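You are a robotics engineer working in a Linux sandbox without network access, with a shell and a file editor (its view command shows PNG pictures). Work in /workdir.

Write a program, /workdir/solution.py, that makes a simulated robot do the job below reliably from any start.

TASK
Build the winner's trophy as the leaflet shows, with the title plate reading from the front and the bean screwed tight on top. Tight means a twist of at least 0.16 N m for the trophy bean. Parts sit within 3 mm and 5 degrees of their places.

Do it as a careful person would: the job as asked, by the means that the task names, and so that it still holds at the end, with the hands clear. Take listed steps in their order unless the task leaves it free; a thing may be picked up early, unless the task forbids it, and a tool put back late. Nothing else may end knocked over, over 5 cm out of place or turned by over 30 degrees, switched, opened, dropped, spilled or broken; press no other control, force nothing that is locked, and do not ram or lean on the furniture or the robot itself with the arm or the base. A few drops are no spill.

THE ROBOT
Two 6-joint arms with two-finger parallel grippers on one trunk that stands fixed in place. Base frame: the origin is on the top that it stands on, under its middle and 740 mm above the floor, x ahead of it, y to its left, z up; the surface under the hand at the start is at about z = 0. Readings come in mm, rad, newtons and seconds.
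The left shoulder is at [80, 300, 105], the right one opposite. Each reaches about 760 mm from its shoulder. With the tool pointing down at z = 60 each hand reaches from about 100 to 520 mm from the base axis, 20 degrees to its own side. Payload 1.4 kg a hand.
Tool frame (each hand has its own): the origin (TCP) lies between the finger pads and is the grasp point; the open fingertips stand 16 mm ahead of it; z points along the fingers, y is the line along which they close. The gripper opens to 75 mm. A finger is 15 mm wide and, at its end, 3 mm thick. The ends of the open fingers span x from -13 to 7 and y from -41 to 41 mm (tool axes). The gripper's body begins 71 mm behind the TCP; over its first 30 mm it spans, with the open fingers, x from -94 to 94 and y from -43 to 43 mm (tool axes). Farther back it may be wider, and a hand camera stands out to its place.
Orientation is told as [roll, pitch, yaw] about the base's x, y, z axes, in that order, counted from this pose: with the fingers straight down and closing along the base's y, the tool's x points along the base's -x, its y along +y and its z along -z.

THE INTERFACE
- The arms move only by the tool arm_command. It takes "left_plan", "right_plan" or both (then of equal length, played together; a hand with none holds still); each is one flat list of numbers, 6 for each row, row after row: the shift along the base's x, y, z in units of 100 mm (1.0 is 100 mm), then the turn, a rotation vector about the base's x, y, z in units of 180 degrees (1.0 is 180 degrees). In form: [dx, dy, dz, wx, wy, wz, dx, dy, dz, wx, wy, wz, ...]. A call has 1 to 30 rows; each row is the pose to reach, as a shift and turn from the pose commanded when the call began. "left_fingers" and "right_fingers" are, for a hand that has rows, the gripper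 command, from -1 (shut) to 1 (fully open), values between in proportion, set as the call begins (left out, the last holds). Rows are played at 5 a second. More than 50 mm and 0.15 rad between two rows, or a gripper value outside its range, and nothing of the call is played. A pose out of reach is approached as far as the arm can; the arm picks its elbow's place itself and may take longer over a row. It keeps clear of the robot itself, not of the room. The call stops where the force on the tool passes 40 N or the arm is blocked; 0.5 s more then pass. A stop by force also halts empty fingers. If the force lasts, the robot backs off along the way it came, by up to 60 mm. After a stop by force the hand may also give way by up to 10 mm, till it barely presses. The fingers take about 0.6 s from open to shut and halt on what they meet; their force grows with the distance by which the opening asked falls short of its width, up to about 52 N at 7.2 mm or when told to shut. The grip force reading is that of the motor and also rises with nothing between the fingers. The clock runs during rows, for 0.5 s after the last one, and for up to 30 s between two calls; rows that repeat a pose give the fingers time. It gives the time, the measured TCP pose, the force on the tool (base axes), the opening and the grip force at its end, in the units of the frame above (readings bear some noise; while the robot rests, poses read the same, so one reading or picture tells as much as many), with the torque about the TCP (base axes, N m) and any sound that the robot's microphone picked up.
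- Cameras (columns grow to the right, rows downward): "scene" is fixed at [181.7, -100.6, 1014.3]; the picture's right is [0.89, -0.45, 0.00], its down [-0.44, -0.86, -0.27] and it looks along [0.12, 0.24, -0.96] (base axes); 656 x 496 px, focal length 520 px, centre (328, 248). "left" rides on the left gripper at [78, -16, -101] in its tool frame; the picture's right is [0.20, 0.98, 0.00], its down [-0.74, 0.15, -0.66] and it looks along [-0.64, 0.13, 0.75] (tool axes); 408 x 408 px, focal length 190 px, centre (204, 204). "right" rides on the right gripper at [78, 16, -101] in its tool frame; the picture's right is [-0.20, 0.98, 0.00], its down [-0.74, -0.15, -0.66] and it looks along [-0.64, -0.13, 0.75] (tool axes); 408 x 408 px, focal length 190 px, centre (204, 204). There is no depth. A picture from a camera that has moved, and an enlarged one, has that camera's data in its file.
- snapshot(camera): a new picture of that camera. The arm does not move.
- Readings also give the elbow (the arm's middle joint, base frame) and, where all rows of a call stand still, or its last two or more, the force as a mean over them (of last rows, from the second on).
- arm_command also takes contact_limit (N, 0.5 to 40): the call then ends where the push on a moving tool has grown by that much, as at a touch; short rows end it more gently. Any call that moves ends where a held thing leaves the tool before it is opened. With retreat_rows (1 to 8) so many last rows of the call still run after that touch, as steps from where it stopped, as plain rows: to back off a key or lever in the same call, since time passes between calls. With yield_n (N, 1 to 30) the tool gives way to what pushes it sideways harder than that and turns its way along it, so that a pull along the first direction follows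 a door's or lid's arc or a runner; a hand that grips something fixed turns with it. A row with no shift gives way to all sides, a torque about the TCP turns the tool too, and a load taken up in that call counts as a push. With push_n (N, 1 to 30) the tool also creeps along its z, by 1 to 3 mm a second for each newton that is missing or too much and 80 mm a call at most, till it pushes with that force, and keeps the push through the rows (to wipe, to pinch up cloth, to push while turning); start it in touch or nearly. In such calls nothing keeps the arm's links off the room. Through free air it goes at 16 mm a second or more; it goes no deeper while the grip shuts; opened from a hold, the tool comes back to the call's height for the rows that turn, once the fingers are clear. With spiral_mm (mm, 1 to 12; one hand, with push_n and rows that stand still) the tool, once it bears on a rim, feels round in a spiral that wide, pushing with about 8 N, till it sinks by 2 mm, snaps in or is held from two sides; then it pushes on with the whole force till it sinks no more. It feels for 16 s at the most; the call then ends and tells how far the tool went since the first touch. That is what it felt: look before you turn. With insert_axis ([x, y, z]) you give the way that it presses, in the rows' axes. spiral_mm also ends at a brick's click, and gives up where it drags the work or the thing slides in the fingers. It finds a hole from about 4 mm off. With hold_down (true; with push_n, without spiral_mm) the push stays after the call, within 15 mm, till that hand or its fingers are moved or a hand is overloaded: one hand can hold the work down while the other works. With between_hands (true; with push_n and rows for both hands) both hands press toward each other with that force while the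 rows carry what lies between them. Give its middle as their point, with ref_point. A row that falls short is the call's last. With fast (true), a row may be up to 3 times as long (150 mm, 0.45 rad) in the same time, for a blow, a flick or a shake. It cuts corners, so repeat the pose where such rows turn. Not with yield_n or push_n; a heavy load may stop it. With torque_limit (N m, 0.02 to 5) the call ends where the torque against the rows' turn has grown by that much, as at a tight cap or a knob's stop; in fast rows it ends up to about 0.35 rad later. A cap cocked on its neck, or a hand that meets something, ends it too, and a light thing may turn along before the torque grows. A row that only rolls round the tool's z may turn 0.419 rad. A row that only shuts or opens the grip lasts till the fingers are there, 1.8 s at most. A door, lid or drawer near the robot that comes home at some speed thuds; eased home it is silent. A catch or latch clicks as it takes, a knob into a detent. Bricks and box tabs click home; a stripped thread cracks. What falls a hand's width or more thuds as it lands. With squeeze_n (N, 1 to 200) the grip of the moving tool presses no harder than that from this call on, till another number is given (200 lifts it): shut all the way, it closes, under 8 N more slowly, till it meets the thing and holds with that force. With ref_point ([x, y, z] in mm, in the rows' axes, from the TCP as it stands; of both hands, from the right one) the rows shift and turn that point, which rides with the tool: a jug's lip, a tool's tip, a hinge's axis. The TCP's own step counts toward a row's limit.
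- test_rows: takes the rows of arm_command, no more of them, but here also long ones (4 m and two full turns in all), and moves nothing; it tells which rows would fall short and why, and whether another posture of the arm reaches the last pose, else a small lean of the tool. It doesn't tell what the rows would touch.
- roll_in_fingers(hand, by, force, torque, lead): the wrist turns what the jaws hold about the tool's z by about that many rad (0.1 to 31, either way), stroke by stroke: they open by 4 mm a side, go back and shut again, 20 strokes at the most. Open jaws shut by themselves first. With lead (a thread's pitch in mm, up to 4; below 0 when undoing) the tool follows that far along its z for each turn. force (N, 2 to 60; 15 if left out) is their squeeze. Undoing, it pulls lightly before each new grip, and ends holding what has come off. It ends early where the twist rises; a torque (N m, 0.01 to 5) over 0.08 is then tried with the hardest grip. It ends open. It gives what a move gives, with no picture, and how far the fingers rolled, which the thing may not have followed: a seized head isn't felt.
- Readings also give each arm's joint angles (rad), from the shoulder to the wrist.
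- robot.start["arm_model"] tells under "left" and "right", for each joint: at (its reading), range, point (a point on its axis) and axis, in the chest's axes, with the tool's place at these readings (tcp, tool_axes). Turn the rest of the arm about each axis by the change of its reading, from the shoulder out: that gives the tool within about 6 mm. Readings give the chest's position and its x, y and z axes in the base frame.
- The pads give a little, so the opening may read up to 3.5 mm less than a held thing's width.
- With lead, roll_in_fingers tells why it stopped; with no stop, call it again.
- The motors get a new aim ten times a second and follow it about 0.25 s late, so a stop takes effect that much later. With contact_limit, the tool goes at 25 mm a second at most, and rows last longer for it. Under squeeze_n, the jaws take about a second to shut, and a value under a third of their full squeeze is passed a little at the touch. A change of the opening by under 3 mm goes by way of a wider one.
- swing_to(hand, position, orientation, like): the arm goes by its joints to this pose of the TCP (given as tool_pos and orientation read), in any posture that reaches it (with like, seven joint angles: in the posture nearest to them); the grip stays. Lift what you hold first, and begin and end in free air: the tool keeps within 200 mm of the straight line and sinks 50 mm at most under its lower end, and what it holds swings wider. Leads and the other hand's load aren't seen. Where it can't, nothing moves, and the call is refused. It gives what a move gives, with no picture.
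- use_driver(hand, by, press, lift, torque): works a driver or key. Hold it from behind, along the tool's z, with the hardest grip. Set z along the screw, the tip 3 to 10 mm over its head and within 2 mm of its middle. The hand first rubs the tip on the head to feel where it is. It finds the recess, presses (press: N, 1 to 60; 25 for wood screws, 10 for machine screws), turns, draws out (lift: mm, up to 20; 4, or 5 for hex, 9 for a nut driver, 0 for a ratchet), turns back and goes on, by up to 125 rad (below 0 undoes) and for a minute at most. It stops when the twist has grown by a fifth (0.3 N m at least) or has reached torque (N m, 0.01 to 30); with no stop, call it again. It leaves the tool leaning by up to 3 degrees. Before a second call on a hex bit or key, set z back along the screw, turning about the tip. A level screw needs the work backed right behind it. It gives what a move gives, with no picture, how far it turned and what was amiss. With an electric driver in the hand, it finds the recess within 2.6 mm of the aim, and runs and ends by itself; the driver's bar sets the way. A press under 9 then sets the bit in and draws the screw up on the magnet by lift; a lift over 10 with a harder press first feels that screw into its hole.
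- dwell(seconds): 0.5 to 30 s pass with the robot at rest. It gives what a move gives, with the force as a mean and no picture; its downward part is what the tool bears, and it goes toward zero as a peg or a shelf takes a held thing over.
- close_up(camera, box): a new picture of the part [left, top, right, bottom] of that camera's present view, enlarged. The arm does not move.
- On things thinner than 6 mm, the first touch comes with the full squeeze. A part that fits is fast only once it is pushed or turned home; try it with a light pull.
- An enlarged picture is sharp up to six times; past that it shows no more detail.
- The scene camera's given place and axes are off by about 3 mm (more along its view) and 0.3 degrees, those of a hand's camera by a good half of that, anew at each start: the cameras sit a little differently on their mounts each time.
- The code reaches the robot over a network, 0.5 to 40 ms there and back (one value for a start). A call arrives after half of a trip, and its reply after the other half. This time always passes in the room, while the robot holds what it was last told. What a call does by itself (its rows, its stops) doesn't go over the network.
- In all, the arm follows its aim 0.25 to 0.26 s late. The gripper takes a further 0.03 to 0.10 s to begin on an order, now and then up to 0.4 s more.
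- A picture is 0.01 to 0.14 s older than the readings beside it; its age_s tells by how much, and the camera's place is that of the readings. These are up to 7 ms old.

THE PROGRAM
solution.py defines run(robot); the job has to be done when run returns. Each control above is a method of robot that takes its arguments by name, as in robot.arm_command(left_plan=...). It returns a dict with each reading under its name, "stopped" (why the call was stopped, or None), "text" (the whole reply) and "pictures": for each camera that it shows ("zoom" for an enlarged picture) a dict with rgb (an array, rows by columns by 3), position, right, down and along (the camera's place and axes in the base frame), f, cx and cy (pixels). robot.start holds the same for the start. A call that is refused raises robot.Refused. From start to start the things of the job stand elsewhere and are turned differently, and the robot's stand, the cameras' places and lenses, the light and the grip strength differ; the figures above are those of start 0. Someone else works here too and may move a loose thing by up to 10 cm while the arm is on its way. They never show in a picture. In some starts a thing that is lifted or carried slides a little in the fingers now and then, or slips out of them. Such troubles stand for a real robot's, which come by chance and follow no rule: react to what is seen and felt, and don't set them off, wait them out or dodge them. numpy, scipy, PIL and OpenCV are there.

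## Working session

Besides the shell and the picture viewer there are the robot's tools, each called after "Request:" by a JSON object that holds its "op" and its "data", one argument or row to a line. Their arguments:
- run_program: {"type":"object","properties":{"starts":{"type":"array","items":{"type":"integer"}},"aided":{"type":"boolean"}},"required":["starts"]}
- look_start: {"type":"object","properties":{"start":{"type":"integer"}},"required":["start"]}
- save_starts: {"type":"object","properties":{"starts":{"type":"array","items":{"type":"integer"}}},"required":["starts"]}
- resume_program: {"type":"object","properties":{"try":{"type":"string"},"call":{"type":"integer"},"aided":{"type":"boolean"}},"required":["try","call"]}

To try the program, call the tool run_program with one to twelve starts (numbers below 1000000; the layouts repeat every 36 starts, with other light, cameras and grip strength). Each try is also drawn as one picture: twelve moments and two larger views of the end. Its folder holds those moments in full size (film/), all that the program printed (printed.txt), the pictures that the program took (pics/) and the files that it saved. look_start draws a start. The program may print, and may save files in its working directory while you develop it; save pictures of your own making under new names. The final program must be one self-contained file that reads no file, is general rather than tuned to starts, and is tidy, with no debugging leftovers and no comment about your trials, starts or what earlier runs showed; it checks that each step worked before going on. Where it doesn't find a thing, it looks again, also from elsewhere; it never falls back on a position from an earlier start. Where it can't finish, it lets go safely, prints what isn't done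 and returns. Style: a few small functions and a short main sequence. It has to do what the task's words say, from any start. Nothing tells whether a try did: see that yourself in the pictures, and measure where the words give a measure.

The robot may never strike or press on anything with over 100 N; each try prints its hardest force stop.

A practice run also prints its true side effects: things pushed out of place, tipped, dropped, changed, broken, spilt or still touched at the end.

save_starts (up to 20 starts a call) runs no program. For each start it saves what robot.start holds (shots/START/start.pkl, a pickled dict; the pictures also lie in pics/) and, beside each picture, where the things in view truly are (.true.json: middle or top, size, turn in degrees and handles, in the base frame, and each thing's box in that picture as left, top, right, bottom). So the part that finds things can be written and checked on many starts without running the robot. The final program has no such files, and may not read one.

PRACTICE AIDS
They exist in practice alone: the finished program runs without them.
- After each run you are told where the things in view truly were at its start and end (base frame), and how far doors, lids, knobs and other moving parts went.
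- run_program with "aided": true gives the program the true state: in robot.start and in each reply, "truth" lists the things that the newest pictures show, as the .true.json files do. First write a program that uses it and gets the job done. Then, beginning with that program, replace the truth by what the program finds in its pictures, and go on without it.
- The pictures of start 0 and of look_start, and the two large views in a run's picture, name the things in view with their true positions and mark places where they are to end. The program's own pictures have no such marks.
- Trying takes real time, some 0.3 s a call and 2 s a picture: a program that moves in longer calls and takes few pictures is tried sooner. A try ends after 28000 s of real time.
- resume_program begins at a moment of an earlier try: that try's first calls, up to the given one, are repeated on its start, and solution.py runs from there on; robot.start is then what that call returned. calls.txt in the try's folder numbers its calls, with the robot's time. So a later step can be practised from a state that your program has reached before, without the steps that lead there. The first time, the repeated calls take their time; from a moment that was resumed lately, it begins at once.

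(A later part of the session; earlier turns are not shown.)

```bash
cd /workdir; ls; cmp solution.py tmp/final_v2.py && echo same; cat src/k_job*; cat dev/probe.py
```

```text
dev
pics
runs
shots
solution.py
src
src_bak1
src_bak2
src_bak3
src_bak4
src_bak5
src_bak6
src_bak7
src_upturned_experiment
start0
tmp
same


# ---------------------------------------------------------------- the job

TIGHT = 0.3  # N m: more than is asked, for the joints' friction blurs the reading, but too little to turn the plinth
PITCH = 1.25


def fetch_and_place(rig, name):
    """Gets a part onto the trophy; by way of another spot, if no good grip is to be had where it stands."""
    world = rig.world
    for relays in (2, 1, 0):
        search(rig, ["plinth", "rest" if world.parent(name) == "rest" else name])
        hand = world.parent(name)
        if hand in SIDE:
            grip = grip_of(world, name)
        else:
            hand, grip = choose_grip(rig, name)
            take(rig, hand, name, grip)
        bearable = 70 if lies(world, name) else best_hand(world, name)[0] + 20 + 10 * (name == "cup")
        if not relays or name == "plate" or best_way_down(world, hand, name, grip)[0] < bearable:
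            return put_in_place(rig, hand, name, grip)
        put_down(rig, hand, name)


def inspect(rig, name):
    """Measures a part in its place, from more and more sides till it has been seen well. Tells whether it was."""
    world = rig.world
    world.loosen(name, spread((0.3, 2, 2), (2, 1, 0)) if name == "plate" else spread((0, 0, 1.5), (0, 0, 4)))
    point = carry(world.frame(name), HEIGHT[name] / 2 * Z)
    below = [part for part in ORDER if SEAT[part] < SEAT[name]][-1:]
    for camera in viewpoints(rig, point):
        eye = (inv(world.frame(name)) @ world.frame(camera + " camera"))[:3, 3]
        if name == "plate" and abs(eye[0]) < 0.3 * norm(eye):  # seen edge on, it tells nothing
            continue
        world.loosen("plinth", spread((0.2, 0.2, 0), (0, 0, 0.1)))
        seen = rig.measure(camera, "plinth", carry(inv(world.frame("plinth")), point), 60, below + [name], 0.55)
        note('inspect',name,camera,seen,miss(world,name)+(0,0,MOUTH[name]-SEAT[name]),brief(name))
        if name in seen:
            return True
    return False


def check_seat(rig, name):
    """Makes sure that a part is in its place. One that is not counts as loose again."""
    world = rig.world
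    if not inspect(rig, name):
        lose(world, name)
        raise Trouble(f"the {name} is not seen in its place")
    if name == "plate" and height_of(world, name) > SEAT[name] + 2.2:
        world.put(name, None, world.frame(name), spread(2, 1))
        raise Trouble("the plate sits askew")


def turn_needed(rig):
    """Finds the cup's handle, from more and more sides till it is beyond doubt. Tells how far it has yet to turn."""
    world, votes = rig.world, np.zeros(360)
    point = carry(world.frame("cup"), HEIGHT["cup"] / 2 * Z)
    world.loosen("cup", spread(0, (0, 0, 15)))
    for camera in viewpoints(rig, point):
        rig.measure(camera, "plinth", (0, 0, PLINTH_TOP), 95)
        view = rig.view(camera, point, 62)
        if view and max(fit(view, name) for name in ("saucer", "cup")) >= 0.6:
            votes += handle_votes(view)
            note('handle',camera,votes.argmax()-360,'lead %.1f'%(votes.max()-np.roll(votes, -votes.argmax())[4:-3].max()),brief('cup'),'plinth est %.1f'%(yaw_of(world.frame('plinth'))*57.3),brief('plinth'))
        if votes.max() > np.roll(votes, -votes.argmax())[4:-3].max() + 7:
            yaw = radians(votes.argmax())
            world.put("cup", "plinth", pose((ROD_X, 0, SEAT["cup"]), yaw * Z), spread((0.4, 0.5, 0.8), (0.3, 0.3, 3)))
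            return wrap(FINAL_YAW["cup"] - yaw)
    raise Trouble("the cup's handle is not seen clearly")


def turn_cup(rig):
    """Turns the cup on the rod, stroke by stroke, till its handle points to the right."""
    world = rig.world
    for _ in range(8):
        angle = turn_needed(rig)
        if abs(angle) < radians(2):
            return
        clamped = world.parent("bean") == "plinth"  # then the cup follows the fingers only in part
        hand, tilt, heading, turn = best_stroke(world, 1.5 * angle if clamped else angle)
        note('turn cup',hand,angle*57.3,heading*57.3,turn*57.3)
        reach_for(rig, hand, "cup", heading, tilt, heading + turn * np.linspace(0, 1, 4))
        close_on(rig, hand, "cup", grip_on("cup", heading - turn_in_place(world, "cup"), tilt))
        twist(rig, hand, "cup", turn, 0.06)
        open_round(rig, hand, "cup")
        draw_back(rig, hand)
    raise Trouble("the cup's handle does not stay to the right")


def screw_tight(rig):
    """Runs the bean down with a light grip till it meets resistance, then gives it a short stroke with a hard one."""
    world, tilt = rig.world, radians(45)
    hand = max(SIDE, key=lambda hand: np.ptp(swing_range(world, hand, "bean", tilt)))
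    low, high = swing_range(world, hand, "bean", tilt)
    reach_for(rig, hand, "bean", (low + high) / 2, tilt, np.linspace(low, high, 5))
    hard, turns, height = False, 0.0, height_of(world, "bean")
    while turns < 6:
        swing_round(rig, hand, high, tilt)
        close_on(rig, hand, "bean", grip_on("bean", high - turn_in_place(world, "bean"), tilt), 200 if hard else 20)
        if hard:
            stopped = twist(rig, hand, "bean", -0.45, 0.02, torque_limit=TIGHT)
        else:
            stopped = twist(rig, hand, "bean", low - high, torque_limit=0.2)
            turns += (high - low) / (2 * pi)
        note('stroke',hard,stopped,'turned %.0f'%(wrap(high-heading_of(inv(world.frame('plinth'))@world.frame(hand)))*57.3),force(rig,hand),rig.reply[hand+'_moment'],brief('bean'),brief('cup'),brief('plinth'))
        open_round(rig, hand, "bean", height - PITCH * turns)
        if hard and stopped:
            swing_round(rig, hand, (low + high) / 2, tilt)
            return draw_back(rig, hand)
        hard = stopped or turns > 4.5 and not hard
    raise Trouble("the bean does not get tight")


def finish_off(rig):
    """Tightens the bean, and turns the cup back if that has dragged it along."""
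    world = rig.world
    for _ in range(3):
        screw_tight(rig)
        world.loosen("plinth", spread((1, 1, 0), (0, 0, 1)))
        world.loosen("bean", spread(1, (0, 0, 25)))
        check_seat(rig, "bean")
        if height_of(world, "bean") > SEAT["bean"] + 4:
            raise Trouble("the bean jams before it is down")
        if abs(turn_needed(rig)) < radians(4):
            return
        turn_cup(rig)
    screw_tight(rig)


def get_clear(rig, hand):
    """After trouble: notes what became of the part in a hand, and takes the hand out into free air."""
    world = rig.world
    for name in world.things(hand):
        rig.fingers(hand, 0, SQUEEZE)
        off = norm(miss(world, name)[:2])
        if off < 5 and started(world, name):
            open_round(rig, hand, name)
        elif not holds(world, hand, name, grip_of(world, name)):
            (book_placed if off < (25 if started(world, name) else 12) else lose)(world, name)
    tool = world.frame(hand)
    at_rod = norm((tool - over(world, "bean", 0))[:2, 3]) < 45 if "plinth" in world.tree else False
    if world.things(hand):
        rig.line(hand, raised(tool, 40 if at_rod or tool[2, 3] < 90 else 0), step=8, touching=True)
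    elif at_rod or tool[2, 3] < 90:
        rig.fingers(hand, min(world.opening[hand] + 30, 75))
        if at_rod:
            draw_back(rig, hand)
        else:
            rig.line(hand, above(tool), step=10)


def let_go(rig, hand):
    for name in rig.world.things(hand):
        put_down(rig, hand, name)


def retreat(rig, *also):
    """Takes both hands clear and to rest, as far as that can be done."""
    for move in (get_clear, get_clear, *also, go_to_rest, go_to_rest):
        for hand in SIDE:
            try:
                move(rig, hand)
            except Trouble as trouble:
                print(f"While drawing back: {trouble}")


def build_in(rig, name):
    """One step of the leaflet, checked, and taken up again after trouble."""
    world = rig.world
    for _ in range(7):
        try:
            if world.parent(name) != "plinth":
                fetch_and_place(rig, name)
            check_seat(rig, name)
            if name == "cup":
                turn_cup(rig)
            if name == "bean":
                finish_off(rig)
            return
        except NotFound:
            raise
        except Trouble as trouble:
            print(f"Trouble with the {name}: {trouble}")
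            note('TROUBLE',name,trouble,brief(name))
            retreat(rig)
    raise Trouble(f"the {name} was tried too often")


def run(robot):
    rig, steps = Rig(robot), ["plate", *ORDER, "bean"]
    try:
        survey(rig)
        while steps:
            build_in(rig, steps[0])
            steps.pop(0)
        print("The trophy is built and the bean is tight.")
    except Trouble as trouble:
        print(f"Not done: {', '.join(steps)} ({trouble})")
    retreat(rig, let_go)
_build_in2=build_in
def probe(rig):
    world, tilt = rig.world, radians(45)
    note('FINAL',*[brief(n) for n in ('plinth','plate','cup','lid','bean')])
    hand = max(SIDE, key=lambda hand: np.ptp(swing_range(world, hand, "bean", tilt)))
    low, high = swing_range(world, hand, "bean", tilt); mid=(low+high)/2
    reach_for(rig, hand, "bean", mid, tilt, np.linspace(low, high, 5))
    close_on(rig, hand, "bean", grip_on("bean", mid - turn_in_place(world, "bean"), tilt), 200)
    height, yaw, grip = height_of(world, 'bean'), turn_in_place(world, 'bean'), grip_of(world, 'bean')
    first=None
    for k in range(0,16):
        rig.line(hand, over(world,'bean',height,yaw-0.025*k)@grip, touching=True)
        m=np.array(rig.reply[hand+'_moment']); f=force(rig,hand); arm=(world.frame(hand)-over(world,'bean',0))[:3,3]/1000
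        rig.view(OTHER[hand]); b,p=TRUTH['bean']['yaw'],TRUTH['plinth']['yaw']; first=first or (b,p)
        note('PROBE',k,'Mz %.2f'%(m[2]+np.cross(arm,f)[2]),'bean',round(np.degrees(wrap(radians(b-first[0])))),'plinth',p-first[1],'open',world.opening[hand])
        if abs(wrap(radians(b-first[0])))>radians(3.5): break
    open_round(rig, hand, 'bean'); draw_back(rig, hand)
def build_in(rig,name):
    _build_in2(rig,name)
    if name=='bean':
        try: probe(rig)
        except Trouble as t: note('probe trouble',t)
```

```bash
cd /workdir; ls runs | tail -30; for d in runs/047*; do echo $d; grep -h -E "PROBE|stroke" $d/printed.txt | tail -22 | cut -c1-150; done | head -150
```

```text
045_start200
045_start201
045_start202
045_start203
045_start204
046_start205
046_start206
046_start207
046_start208
046_start209
046_start210
046_start211
046_start212
046_start213
046_start214
046_start215
046_start216
047_start217
047_start218
047_start219
047_start220
047_start221
047_start222
047_start223
047_start224
047_start225
047_start226
047_start227
047_start228
fake
runs/047_start217
runs/047_start218
runs/047_start219
runs/047_start220
runs/047_start221
runs/047_start222
runs/047_start223
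runs/047_start224
runs/047_start225
runs/047_start226
runs/047_start227
runs/047_start228
```

```bash
cd /workdir; grep -n "def twist" -A32 src/*.py | cut -d: -f2- | cut -c1-200 | sed 's/^src[^-]*-//' ; grep -n "def close_on" -A32 src/*.py | sed 's/^src[^-]*-//' | cut -c1-200; grep -n "def line" -A60 src/*.py | sed 's/^src[^-]*-//' | cut -c1-200
```

```text
247:def twist(rig, hand, name, angle, pace=0.115, sink=0.0, **options):
248-    """Turns a held part about the rod, by so many rad a row. Tells whether a torque limit ended the turn."""
249-    world = rig.world
250-    height, yaw, grip = height_of(world, name) - sink, turn_in_place(world, name), grip_of(world, name)
]
252-    return rig.line(hand, *[over(world, name, height, yaw + turn) @ grip for turn in turns], touching=True, **options)
253-
254-

256-    """Takes the open fingers round the bean to another heading."""
257-    world = rig.world
258-    tool, line = inv(world.frame("plinth")) @ world.frame(hand), over(world, "bean", height_of(world, "bean"))
259-    angle = wrap(heading_of(tool) - heading)
]
261-    rig.line(hand, *[line @ grip_on("bean", heading + turn, tilt) for turn in turns])
262-
263-

265-    """Brings the open fingers round a part on the rod, with the other hand looking on."""
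266-    world = rig.world
267-    tool = over(world, name, height_of(world, name)) @ grip_on(name, heading, tilt)
268-    work = [over(world, name, SEAT[name]) @ grip_on(name, turned, tilt) for turned in work]
269-    work += [standoff(world, hand, end) for end in (tool, work[-1])]
270-    open_to(rig, hand, opening_for(name))
271-    approach(rig, hand, standoff(world, hand, tool), work)
272-    watch(rig, OTHER[hand], name, work)

274-        rig.measure(camera, name, also=["plinth"])
275-    rig.line(hand, over(world, name, height_of(world, name)) @ grip_on(name, heading, tilt), step=8)
276-
277-

279-    """Takes a held part down the rod or into the slot, and lets it go there. The bean gets its first turn."""
src/j_steps.py:45:def close_on(rig, hand, name, grip, squeeze=SQUEEZE):
46-    """Shuts the fingers, which centre the part between them."""
47-    world = rig.world
48-    off = inv(world.frame(hand)) @ world.frame(name) @ grip
49-    rig.fingers(hand, 0, squeeze)
50-    note('closed',name,'%.1f'%world.opening[hand],off[:3,3],turn_of(off)*57.3,force(rig,hand))
51-    if not holds(world, hand, name, grip):
52-        raise Trouble(f"the fingers did not get the {name}")
53-    book_held(world, hand, name, pose(off[:3, 3] * (1, 0, 1), turn_of(off) * Y) @ inv(grip))
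54-
55-
56-def approach(rig, hand, tool, work):
57-    """Takes a hand to a pose. The other goes to rest first if it is in the way, or near where this one is to work."""
58-    world, other = rig.world, OTHER[hand]
59-    if least_room(Space(world, hand, 75, ignore=world.things(), load={}), [tool, *work]) > 15:
60-        with contextlib.suppress(NoWay):
61-            return rig.travel(hand, world.solve(hand, tool))
62-    go_to_rest(rig, other)
63-    rig.travel(hand, world.solve(hand, tool))
64-
65-
66-def watch(rig, hand, name, work=()):
67-    """Brings a hand to where its camera sees the mouth of a part's place, clear of the other hand and of its work."""
68-    world = rig.world
69-    point = over(world, name, MOUTH[name] - 5)[:3, 3]
70-    tilts = (30, 45, 15) if name == "plate" else (60, 45, 75, 30)
71-    others = [None] + [world.solve(OTHER[hand], tool, -0.2) for tool in work]
72-    if not visit_any(rig, hand, lookouts(world, hand, point, (260, 230, 300, 350, 190), tilts, others)):
73-        go_to_rest(rig, hand)
74-
75-
76-def see_standing(rig, hand, name):
77-    """Checks through the hand's camera that a loose part is still where it was."""
src/g_motion.py:167:    def line(self, hand, *tools, step=25.0, touching=False, **options):
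168-        """Moves the tool along straight lines."""
169-        starts = [self.world.links(hand, self.drives[hand].aim if touching else None)[6], *tools]
170-        way = [tool for a, b in zip(starts, tools) for tool in between(a, b, step, 0.12)]
171-        postures = [self.world.solve(hand, tool, 0.0) for tool in way]
172-        if any(joints is None for joints in postures):
173-            raise Trouble(f"the {hand} arm cannot reach along its way")
174-        return self.play(hand, postures, touching, **options)
175-
176-    def travel(self, hand, goal):
177-        """Moves to a posture by a way that keeps clear of everything and well above the loose parts."""
178-        if goal is None:
179-            raise Trouble(f"the {hand} arm cannot reach its goal")
180-        start, space = self.world.joints[hand], Space(self.world, hand, floor=lowest_safe(self.world))
181-        if np.abs(goal - start).max() < 0.02:
182-            return
183-        way = space.route(start, goal, 24.0) or space.route(start, goal, 12.0)
184-        if way is None:
185-            raise NoWay(f"the {hand} arm finds no free way")
186-        self.play(hand, way[1:])
187-
188-    def allows(self, hand, *tools):
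189-        """Asks the robot whether its own body lets the tool come through these poses to the last."""
190-        start, postures = self.world.joints[hand], [self.world.solve(hand, tool, -1) for tool in tools]
191-        if any(joints is None for joints in postures):
192-            return False
193-        postures = [start + (postures[0] - start) * t for t in np.arange(1, 11) / 11] + postures
194-        rows = rows_for(hand, self.drives[hand].command, [chain(hand, joints)[6] for joints in postures])
195-        short = self.call("test_rows", **rows).get(hand + " hand would fall short", "")
196-        return str(len(postures)) not in re.findall(r"\d+", short.split("(")[0])
197-
198-    def fingers(self, hand, opening, squeeze=200):
199-        self.play(hand, [self.drives[hand].aim] * (6 if opening == 0 else 2), touching=True,
200-                  squeeze_n=squeeze, **{hand + "_fingers": min(opening / 37.5 - 1, 1)})
201-
202-    def view(self, camera, point=None, radius=0.0):
203-        """A new picture; with a point, enlarged round it. None if that is out of the camera's field."""
204-        if point is None:
205-            return View(self.world, camera, self.call("snapshot", camera=camera)["pictures"][camera])
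206-        lens = self.lenses[camera]
207-        pixel, depth = lens.project(point)
208-        if depth < 30 or not lens.within(pixel):
209-            return None
210-        half = lens.size / 2 * np.clip(2 * radius * lens.focal / depth / lens.size.min(), 1 / 6, 1)
211-        middle = np.clip(pixel, half, lens.size - half)
212-        box = [int(round(value)) for value in (*(middle - half), *(middle + half))]
213-        return View(self.world, camera, self.call("close_up", camera=camera, box=box)["pictures"]["zoom"])
214-
215-    def measure(self, camera, name, spot=None, radius=None, also=(), needed=0.6):
216-        """Takes a close look at a thing, or at a spot on it. Gives those of it and the things named that fit."""
217-        points = np.vstack([solid.points for solid in SOLIDS[name]])
218-        middle = (points.min(0) + points.max(0)) / 2
219-        point = carry(self.world.frame(name), middle if spot is None else spot)
220-        doubt = np.sqrt(np.linalg.eigvalsh(self.world.doubt(name, camera + " camera", point))[1])
221-        view = self.view(camera, point, (radius or 1.15 * norm(points - middle, axis=1).max()) + 3 * doubt + 3)
222-        return {thing for thing in (name, *also) if view and fit(view, thing, needed) >= needed}
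223-
224-
```

```bash
cd /workdir; ls runs/047_start217; cat dev/hooks.py | head -60; ls dev
```

```text
calls.txt
film
film.png
log.pkl
notes.txt
pics
printed.txt
solution.py
state_bean_561.pkl
state_collar_243.pkl
state_column_208.pkl
state_cup_355.pkl
state_foot_174.pkl
state_lid_388.pkl
state_plate_138.pkl
state_saucer_315.pkl
state_stem_282.pkl
state_survey_88.pkl
# ======== development hooks
import pickle, time, traceback
np.set_printoptions(precision=2,suppress=True,linewidth=170)
LOG=[]; NOTES=open('notes.txt','w'); SHOTS=[]; TRUTH={}; NCALL=[0]
def note(*a): print('[%d]'%NCALL[0],*a,file=NOTES,flush=True)
_call=Rig.call
def call(self,control,**k):
    r=_call(self,control,**k); NCALL[0]+=1
    for t in r.get('truth') or []: TRUTH[t['name'].split()[-1]]=t
    e={a:b for a,b in r.items() if a not in('pictures','text')}; e['pics']={c:{a:b for a,b in p.items() if a!='rgb'} for c,p in (r.get('pictures') or {}).items()}
    LOG.append(dict(n=NCALL[0],control=control,args=k,r=e,tree={n:(v[0],self.world.frame(n)) for n,v in self.world.tree.items()} if e['pics'] else None,hands={h:self.world.frame(h) for h in SIDE}))
    if r.get('stopped'): note('STOPPED',r['stopped'])
    for a in r:
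        if 'reach' in a or 'sound' in a or 'heard' in a or 'clear' in a: note('!!',a,r[a])
    return r
Rig.call=call
_fit=fit
def fit(view,name,needed=0.6):
    w=view.world; mid=lambda: carry(w.frame(name),(0,0,HEIGHT.get(name,20)/2)); rel=lambda: carry(inv(w.frame(view.camera)),mid())
    a=rel(); s=_fit(view,name,needed); b=rel()
    if s and needed<=1:
        ray=a/norm(a); d=b-a; LOG[-1].setdefault('fits',[]).append((name,s,s>=needed)); LOG[-1]['after']={n:(v[0],w.frame(n)) for n,v in w.tree.items()}
        note('   fit',view.camera[:-7],name,'share %.2f side %.1f depth %.1f (d %.0f f %.0f)'%(s,norm(d-ray*(d@ray)),d@ray,norm(a),view.focal))
        if not hasattr(view,'im'): view.im=view.rgb.copy(); SHOTS.append((NCALL[0],view.im))
        sp,_=outline(view,name,9)
        for p in view.project(carry(w.frame(name),sp))[0]: cv2.circle(view.im,(int(p[0]*16-8),int(p[1]*16-8)),16,(0,255,0) if s>=needed else (255,0,0),-1,cv2.LINE_AA,4)
    return s
def put_truth(w,T,sp=spread((4,4,.1),(.1,.1,3))):
    for n,t in T.items():
        yaw=radians(t['yaw']+(90 if n in('plinth','plate','rest','leaflet') else 0)); F=pose([*t['centre'][:2],8 if n=='plate' else 0],yaw*Z)
        w.put(n,None,F@pose(-10*X) if n=='cup' else F,sp); w.found.add(n)
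    if 'rest' in T: w.put('plate','rest',pose(8*Z),spread((.3,.7,.2),(.1,1,.2)))
def finish(robot):
    st={a:b for a,b in robot.start.items() if a!='pictures'}; st['pictures']=robot.start['pictures']
    pickle.dump(dict(start=st,log=LOG,shots=[(n,cv2.imencode('.jpg',im[...,::-1],[1,88])[1]) for n,im in SHOTS]),open('log.pkl','wb'))
DEBUG=True
def brief(n): t=TRUTH.get(n); return t and '<%s %s y%.0f t%.0f>'%(n,' '.join('%.0f'%c for c in t['centre']),t['yaw'],t['tilt'])
def force(rig,h): return np.array(rig.reply.get(h+'_mean force',rig.reply[h+'_contact_force']))
STATES={}
def save_state(rig,tag):
    rig.play('left',[rig.drives['left'].aim],touching=True)
    d=dict(world=rig.world.__dict__,drives={h:d.__dict__ for h,d in rig.drives.items()},n=NCALL[0],truth=dict(TRUTH),lenses={k:dict(rgb=np.zeros((*v.size[::-1],3),np.uint8),f=v.focal,cx=v.centre[0],cy=v.centre[1]) for k,v in rig.lenses.items()},extra={k:v for k,v in rig.__dict__.items() if k not in('robot','reply','world','drives','lenses')})
    import zlib; open('state_%s_%d.pkl'%(tag,NCALL[0]),'wb').write(zlib.compress(pickle.dumps(d))); note('SAVED',tag,rig.reply['time'])
def load_state(robot):
    import zlib,base64; d=pickle.loads(zlib.decompress(base64.b64decode(STATE))); rig=Rig.__new__(Rig); rig.robot,rig.reply=robot,robot.start
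    rig.world=World.__new__(World); rig.world.__dict__.update(d['world']); rig.drives={}
    for h,v in d['drives'].items(): rig.drives[h]=Drive.__new__(Drive); rig.drives[h].__dict__.update(v)
    rig.lenses={k:View(rig.world,k,p) for k,p in d['lenses'].items()}; NCALL[0]=d['n']; TRUTH.update(d['truth']); rig.__dict__.update(d['extra'])
    note('RESUMED',robot.start['time'],[np.abs(World(dict(robot.start,pictures={c:dict(position=[0,0,0],right=X,down=Y,along=Z) for c in('left','right','scene')})).motors[h]-rig.world.motors[h]).max() for h in SIDE]); return rig
def guarded(body):
    def run(robot):
        for t in robot.start.get('truth') or []: TRUTH[t['name'].split()[-1]]=t
        try: body(robot)
        except Exception: traceback.print_exc(limit=-4)
        finally: finish(robot)
    return run
at.py
base.py
begin.py
build.sh
c1.py
c2.py
cal0.pkl
cal0.py
cal1.py
cal2.py
cal3.py
cal4.py
col0.py
det.py
det2.py
det3.py
det4.py
dropfull.py
drops.py
dry.py
dryall.sh
drylie.py
drymove.py
e1.py
e10.py
e2.py
e3.py
e4.py
e5.py
e6.py
e7.py
e8.py
e9.py
extract.py
fake.py
fall0.py
fall1.py
fall_data.py
feas.py
final.py
fing0.py
fing1.py
fit0.py
fr0.py
fr1.py
fr2.py
full.py
handle0.py
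handle1.py
handle2.py
handle_data.py
hooks.py
layouts.py
lg.py
lib.py
m1.py
m2.py
m3.py
models.py
mont.py
mv.py
ov.py
pans.py
plan0.py
plinth0.py
plinth1.py
probe.py
probe_an.py
probe_fit.py
prof.py
recs.py
replay.py
shapefit.py
shapes0.py
shots.py
state.py
state.sh
sub.py
tints.py
tune.py
util.py
wl.py
zooms.py
```

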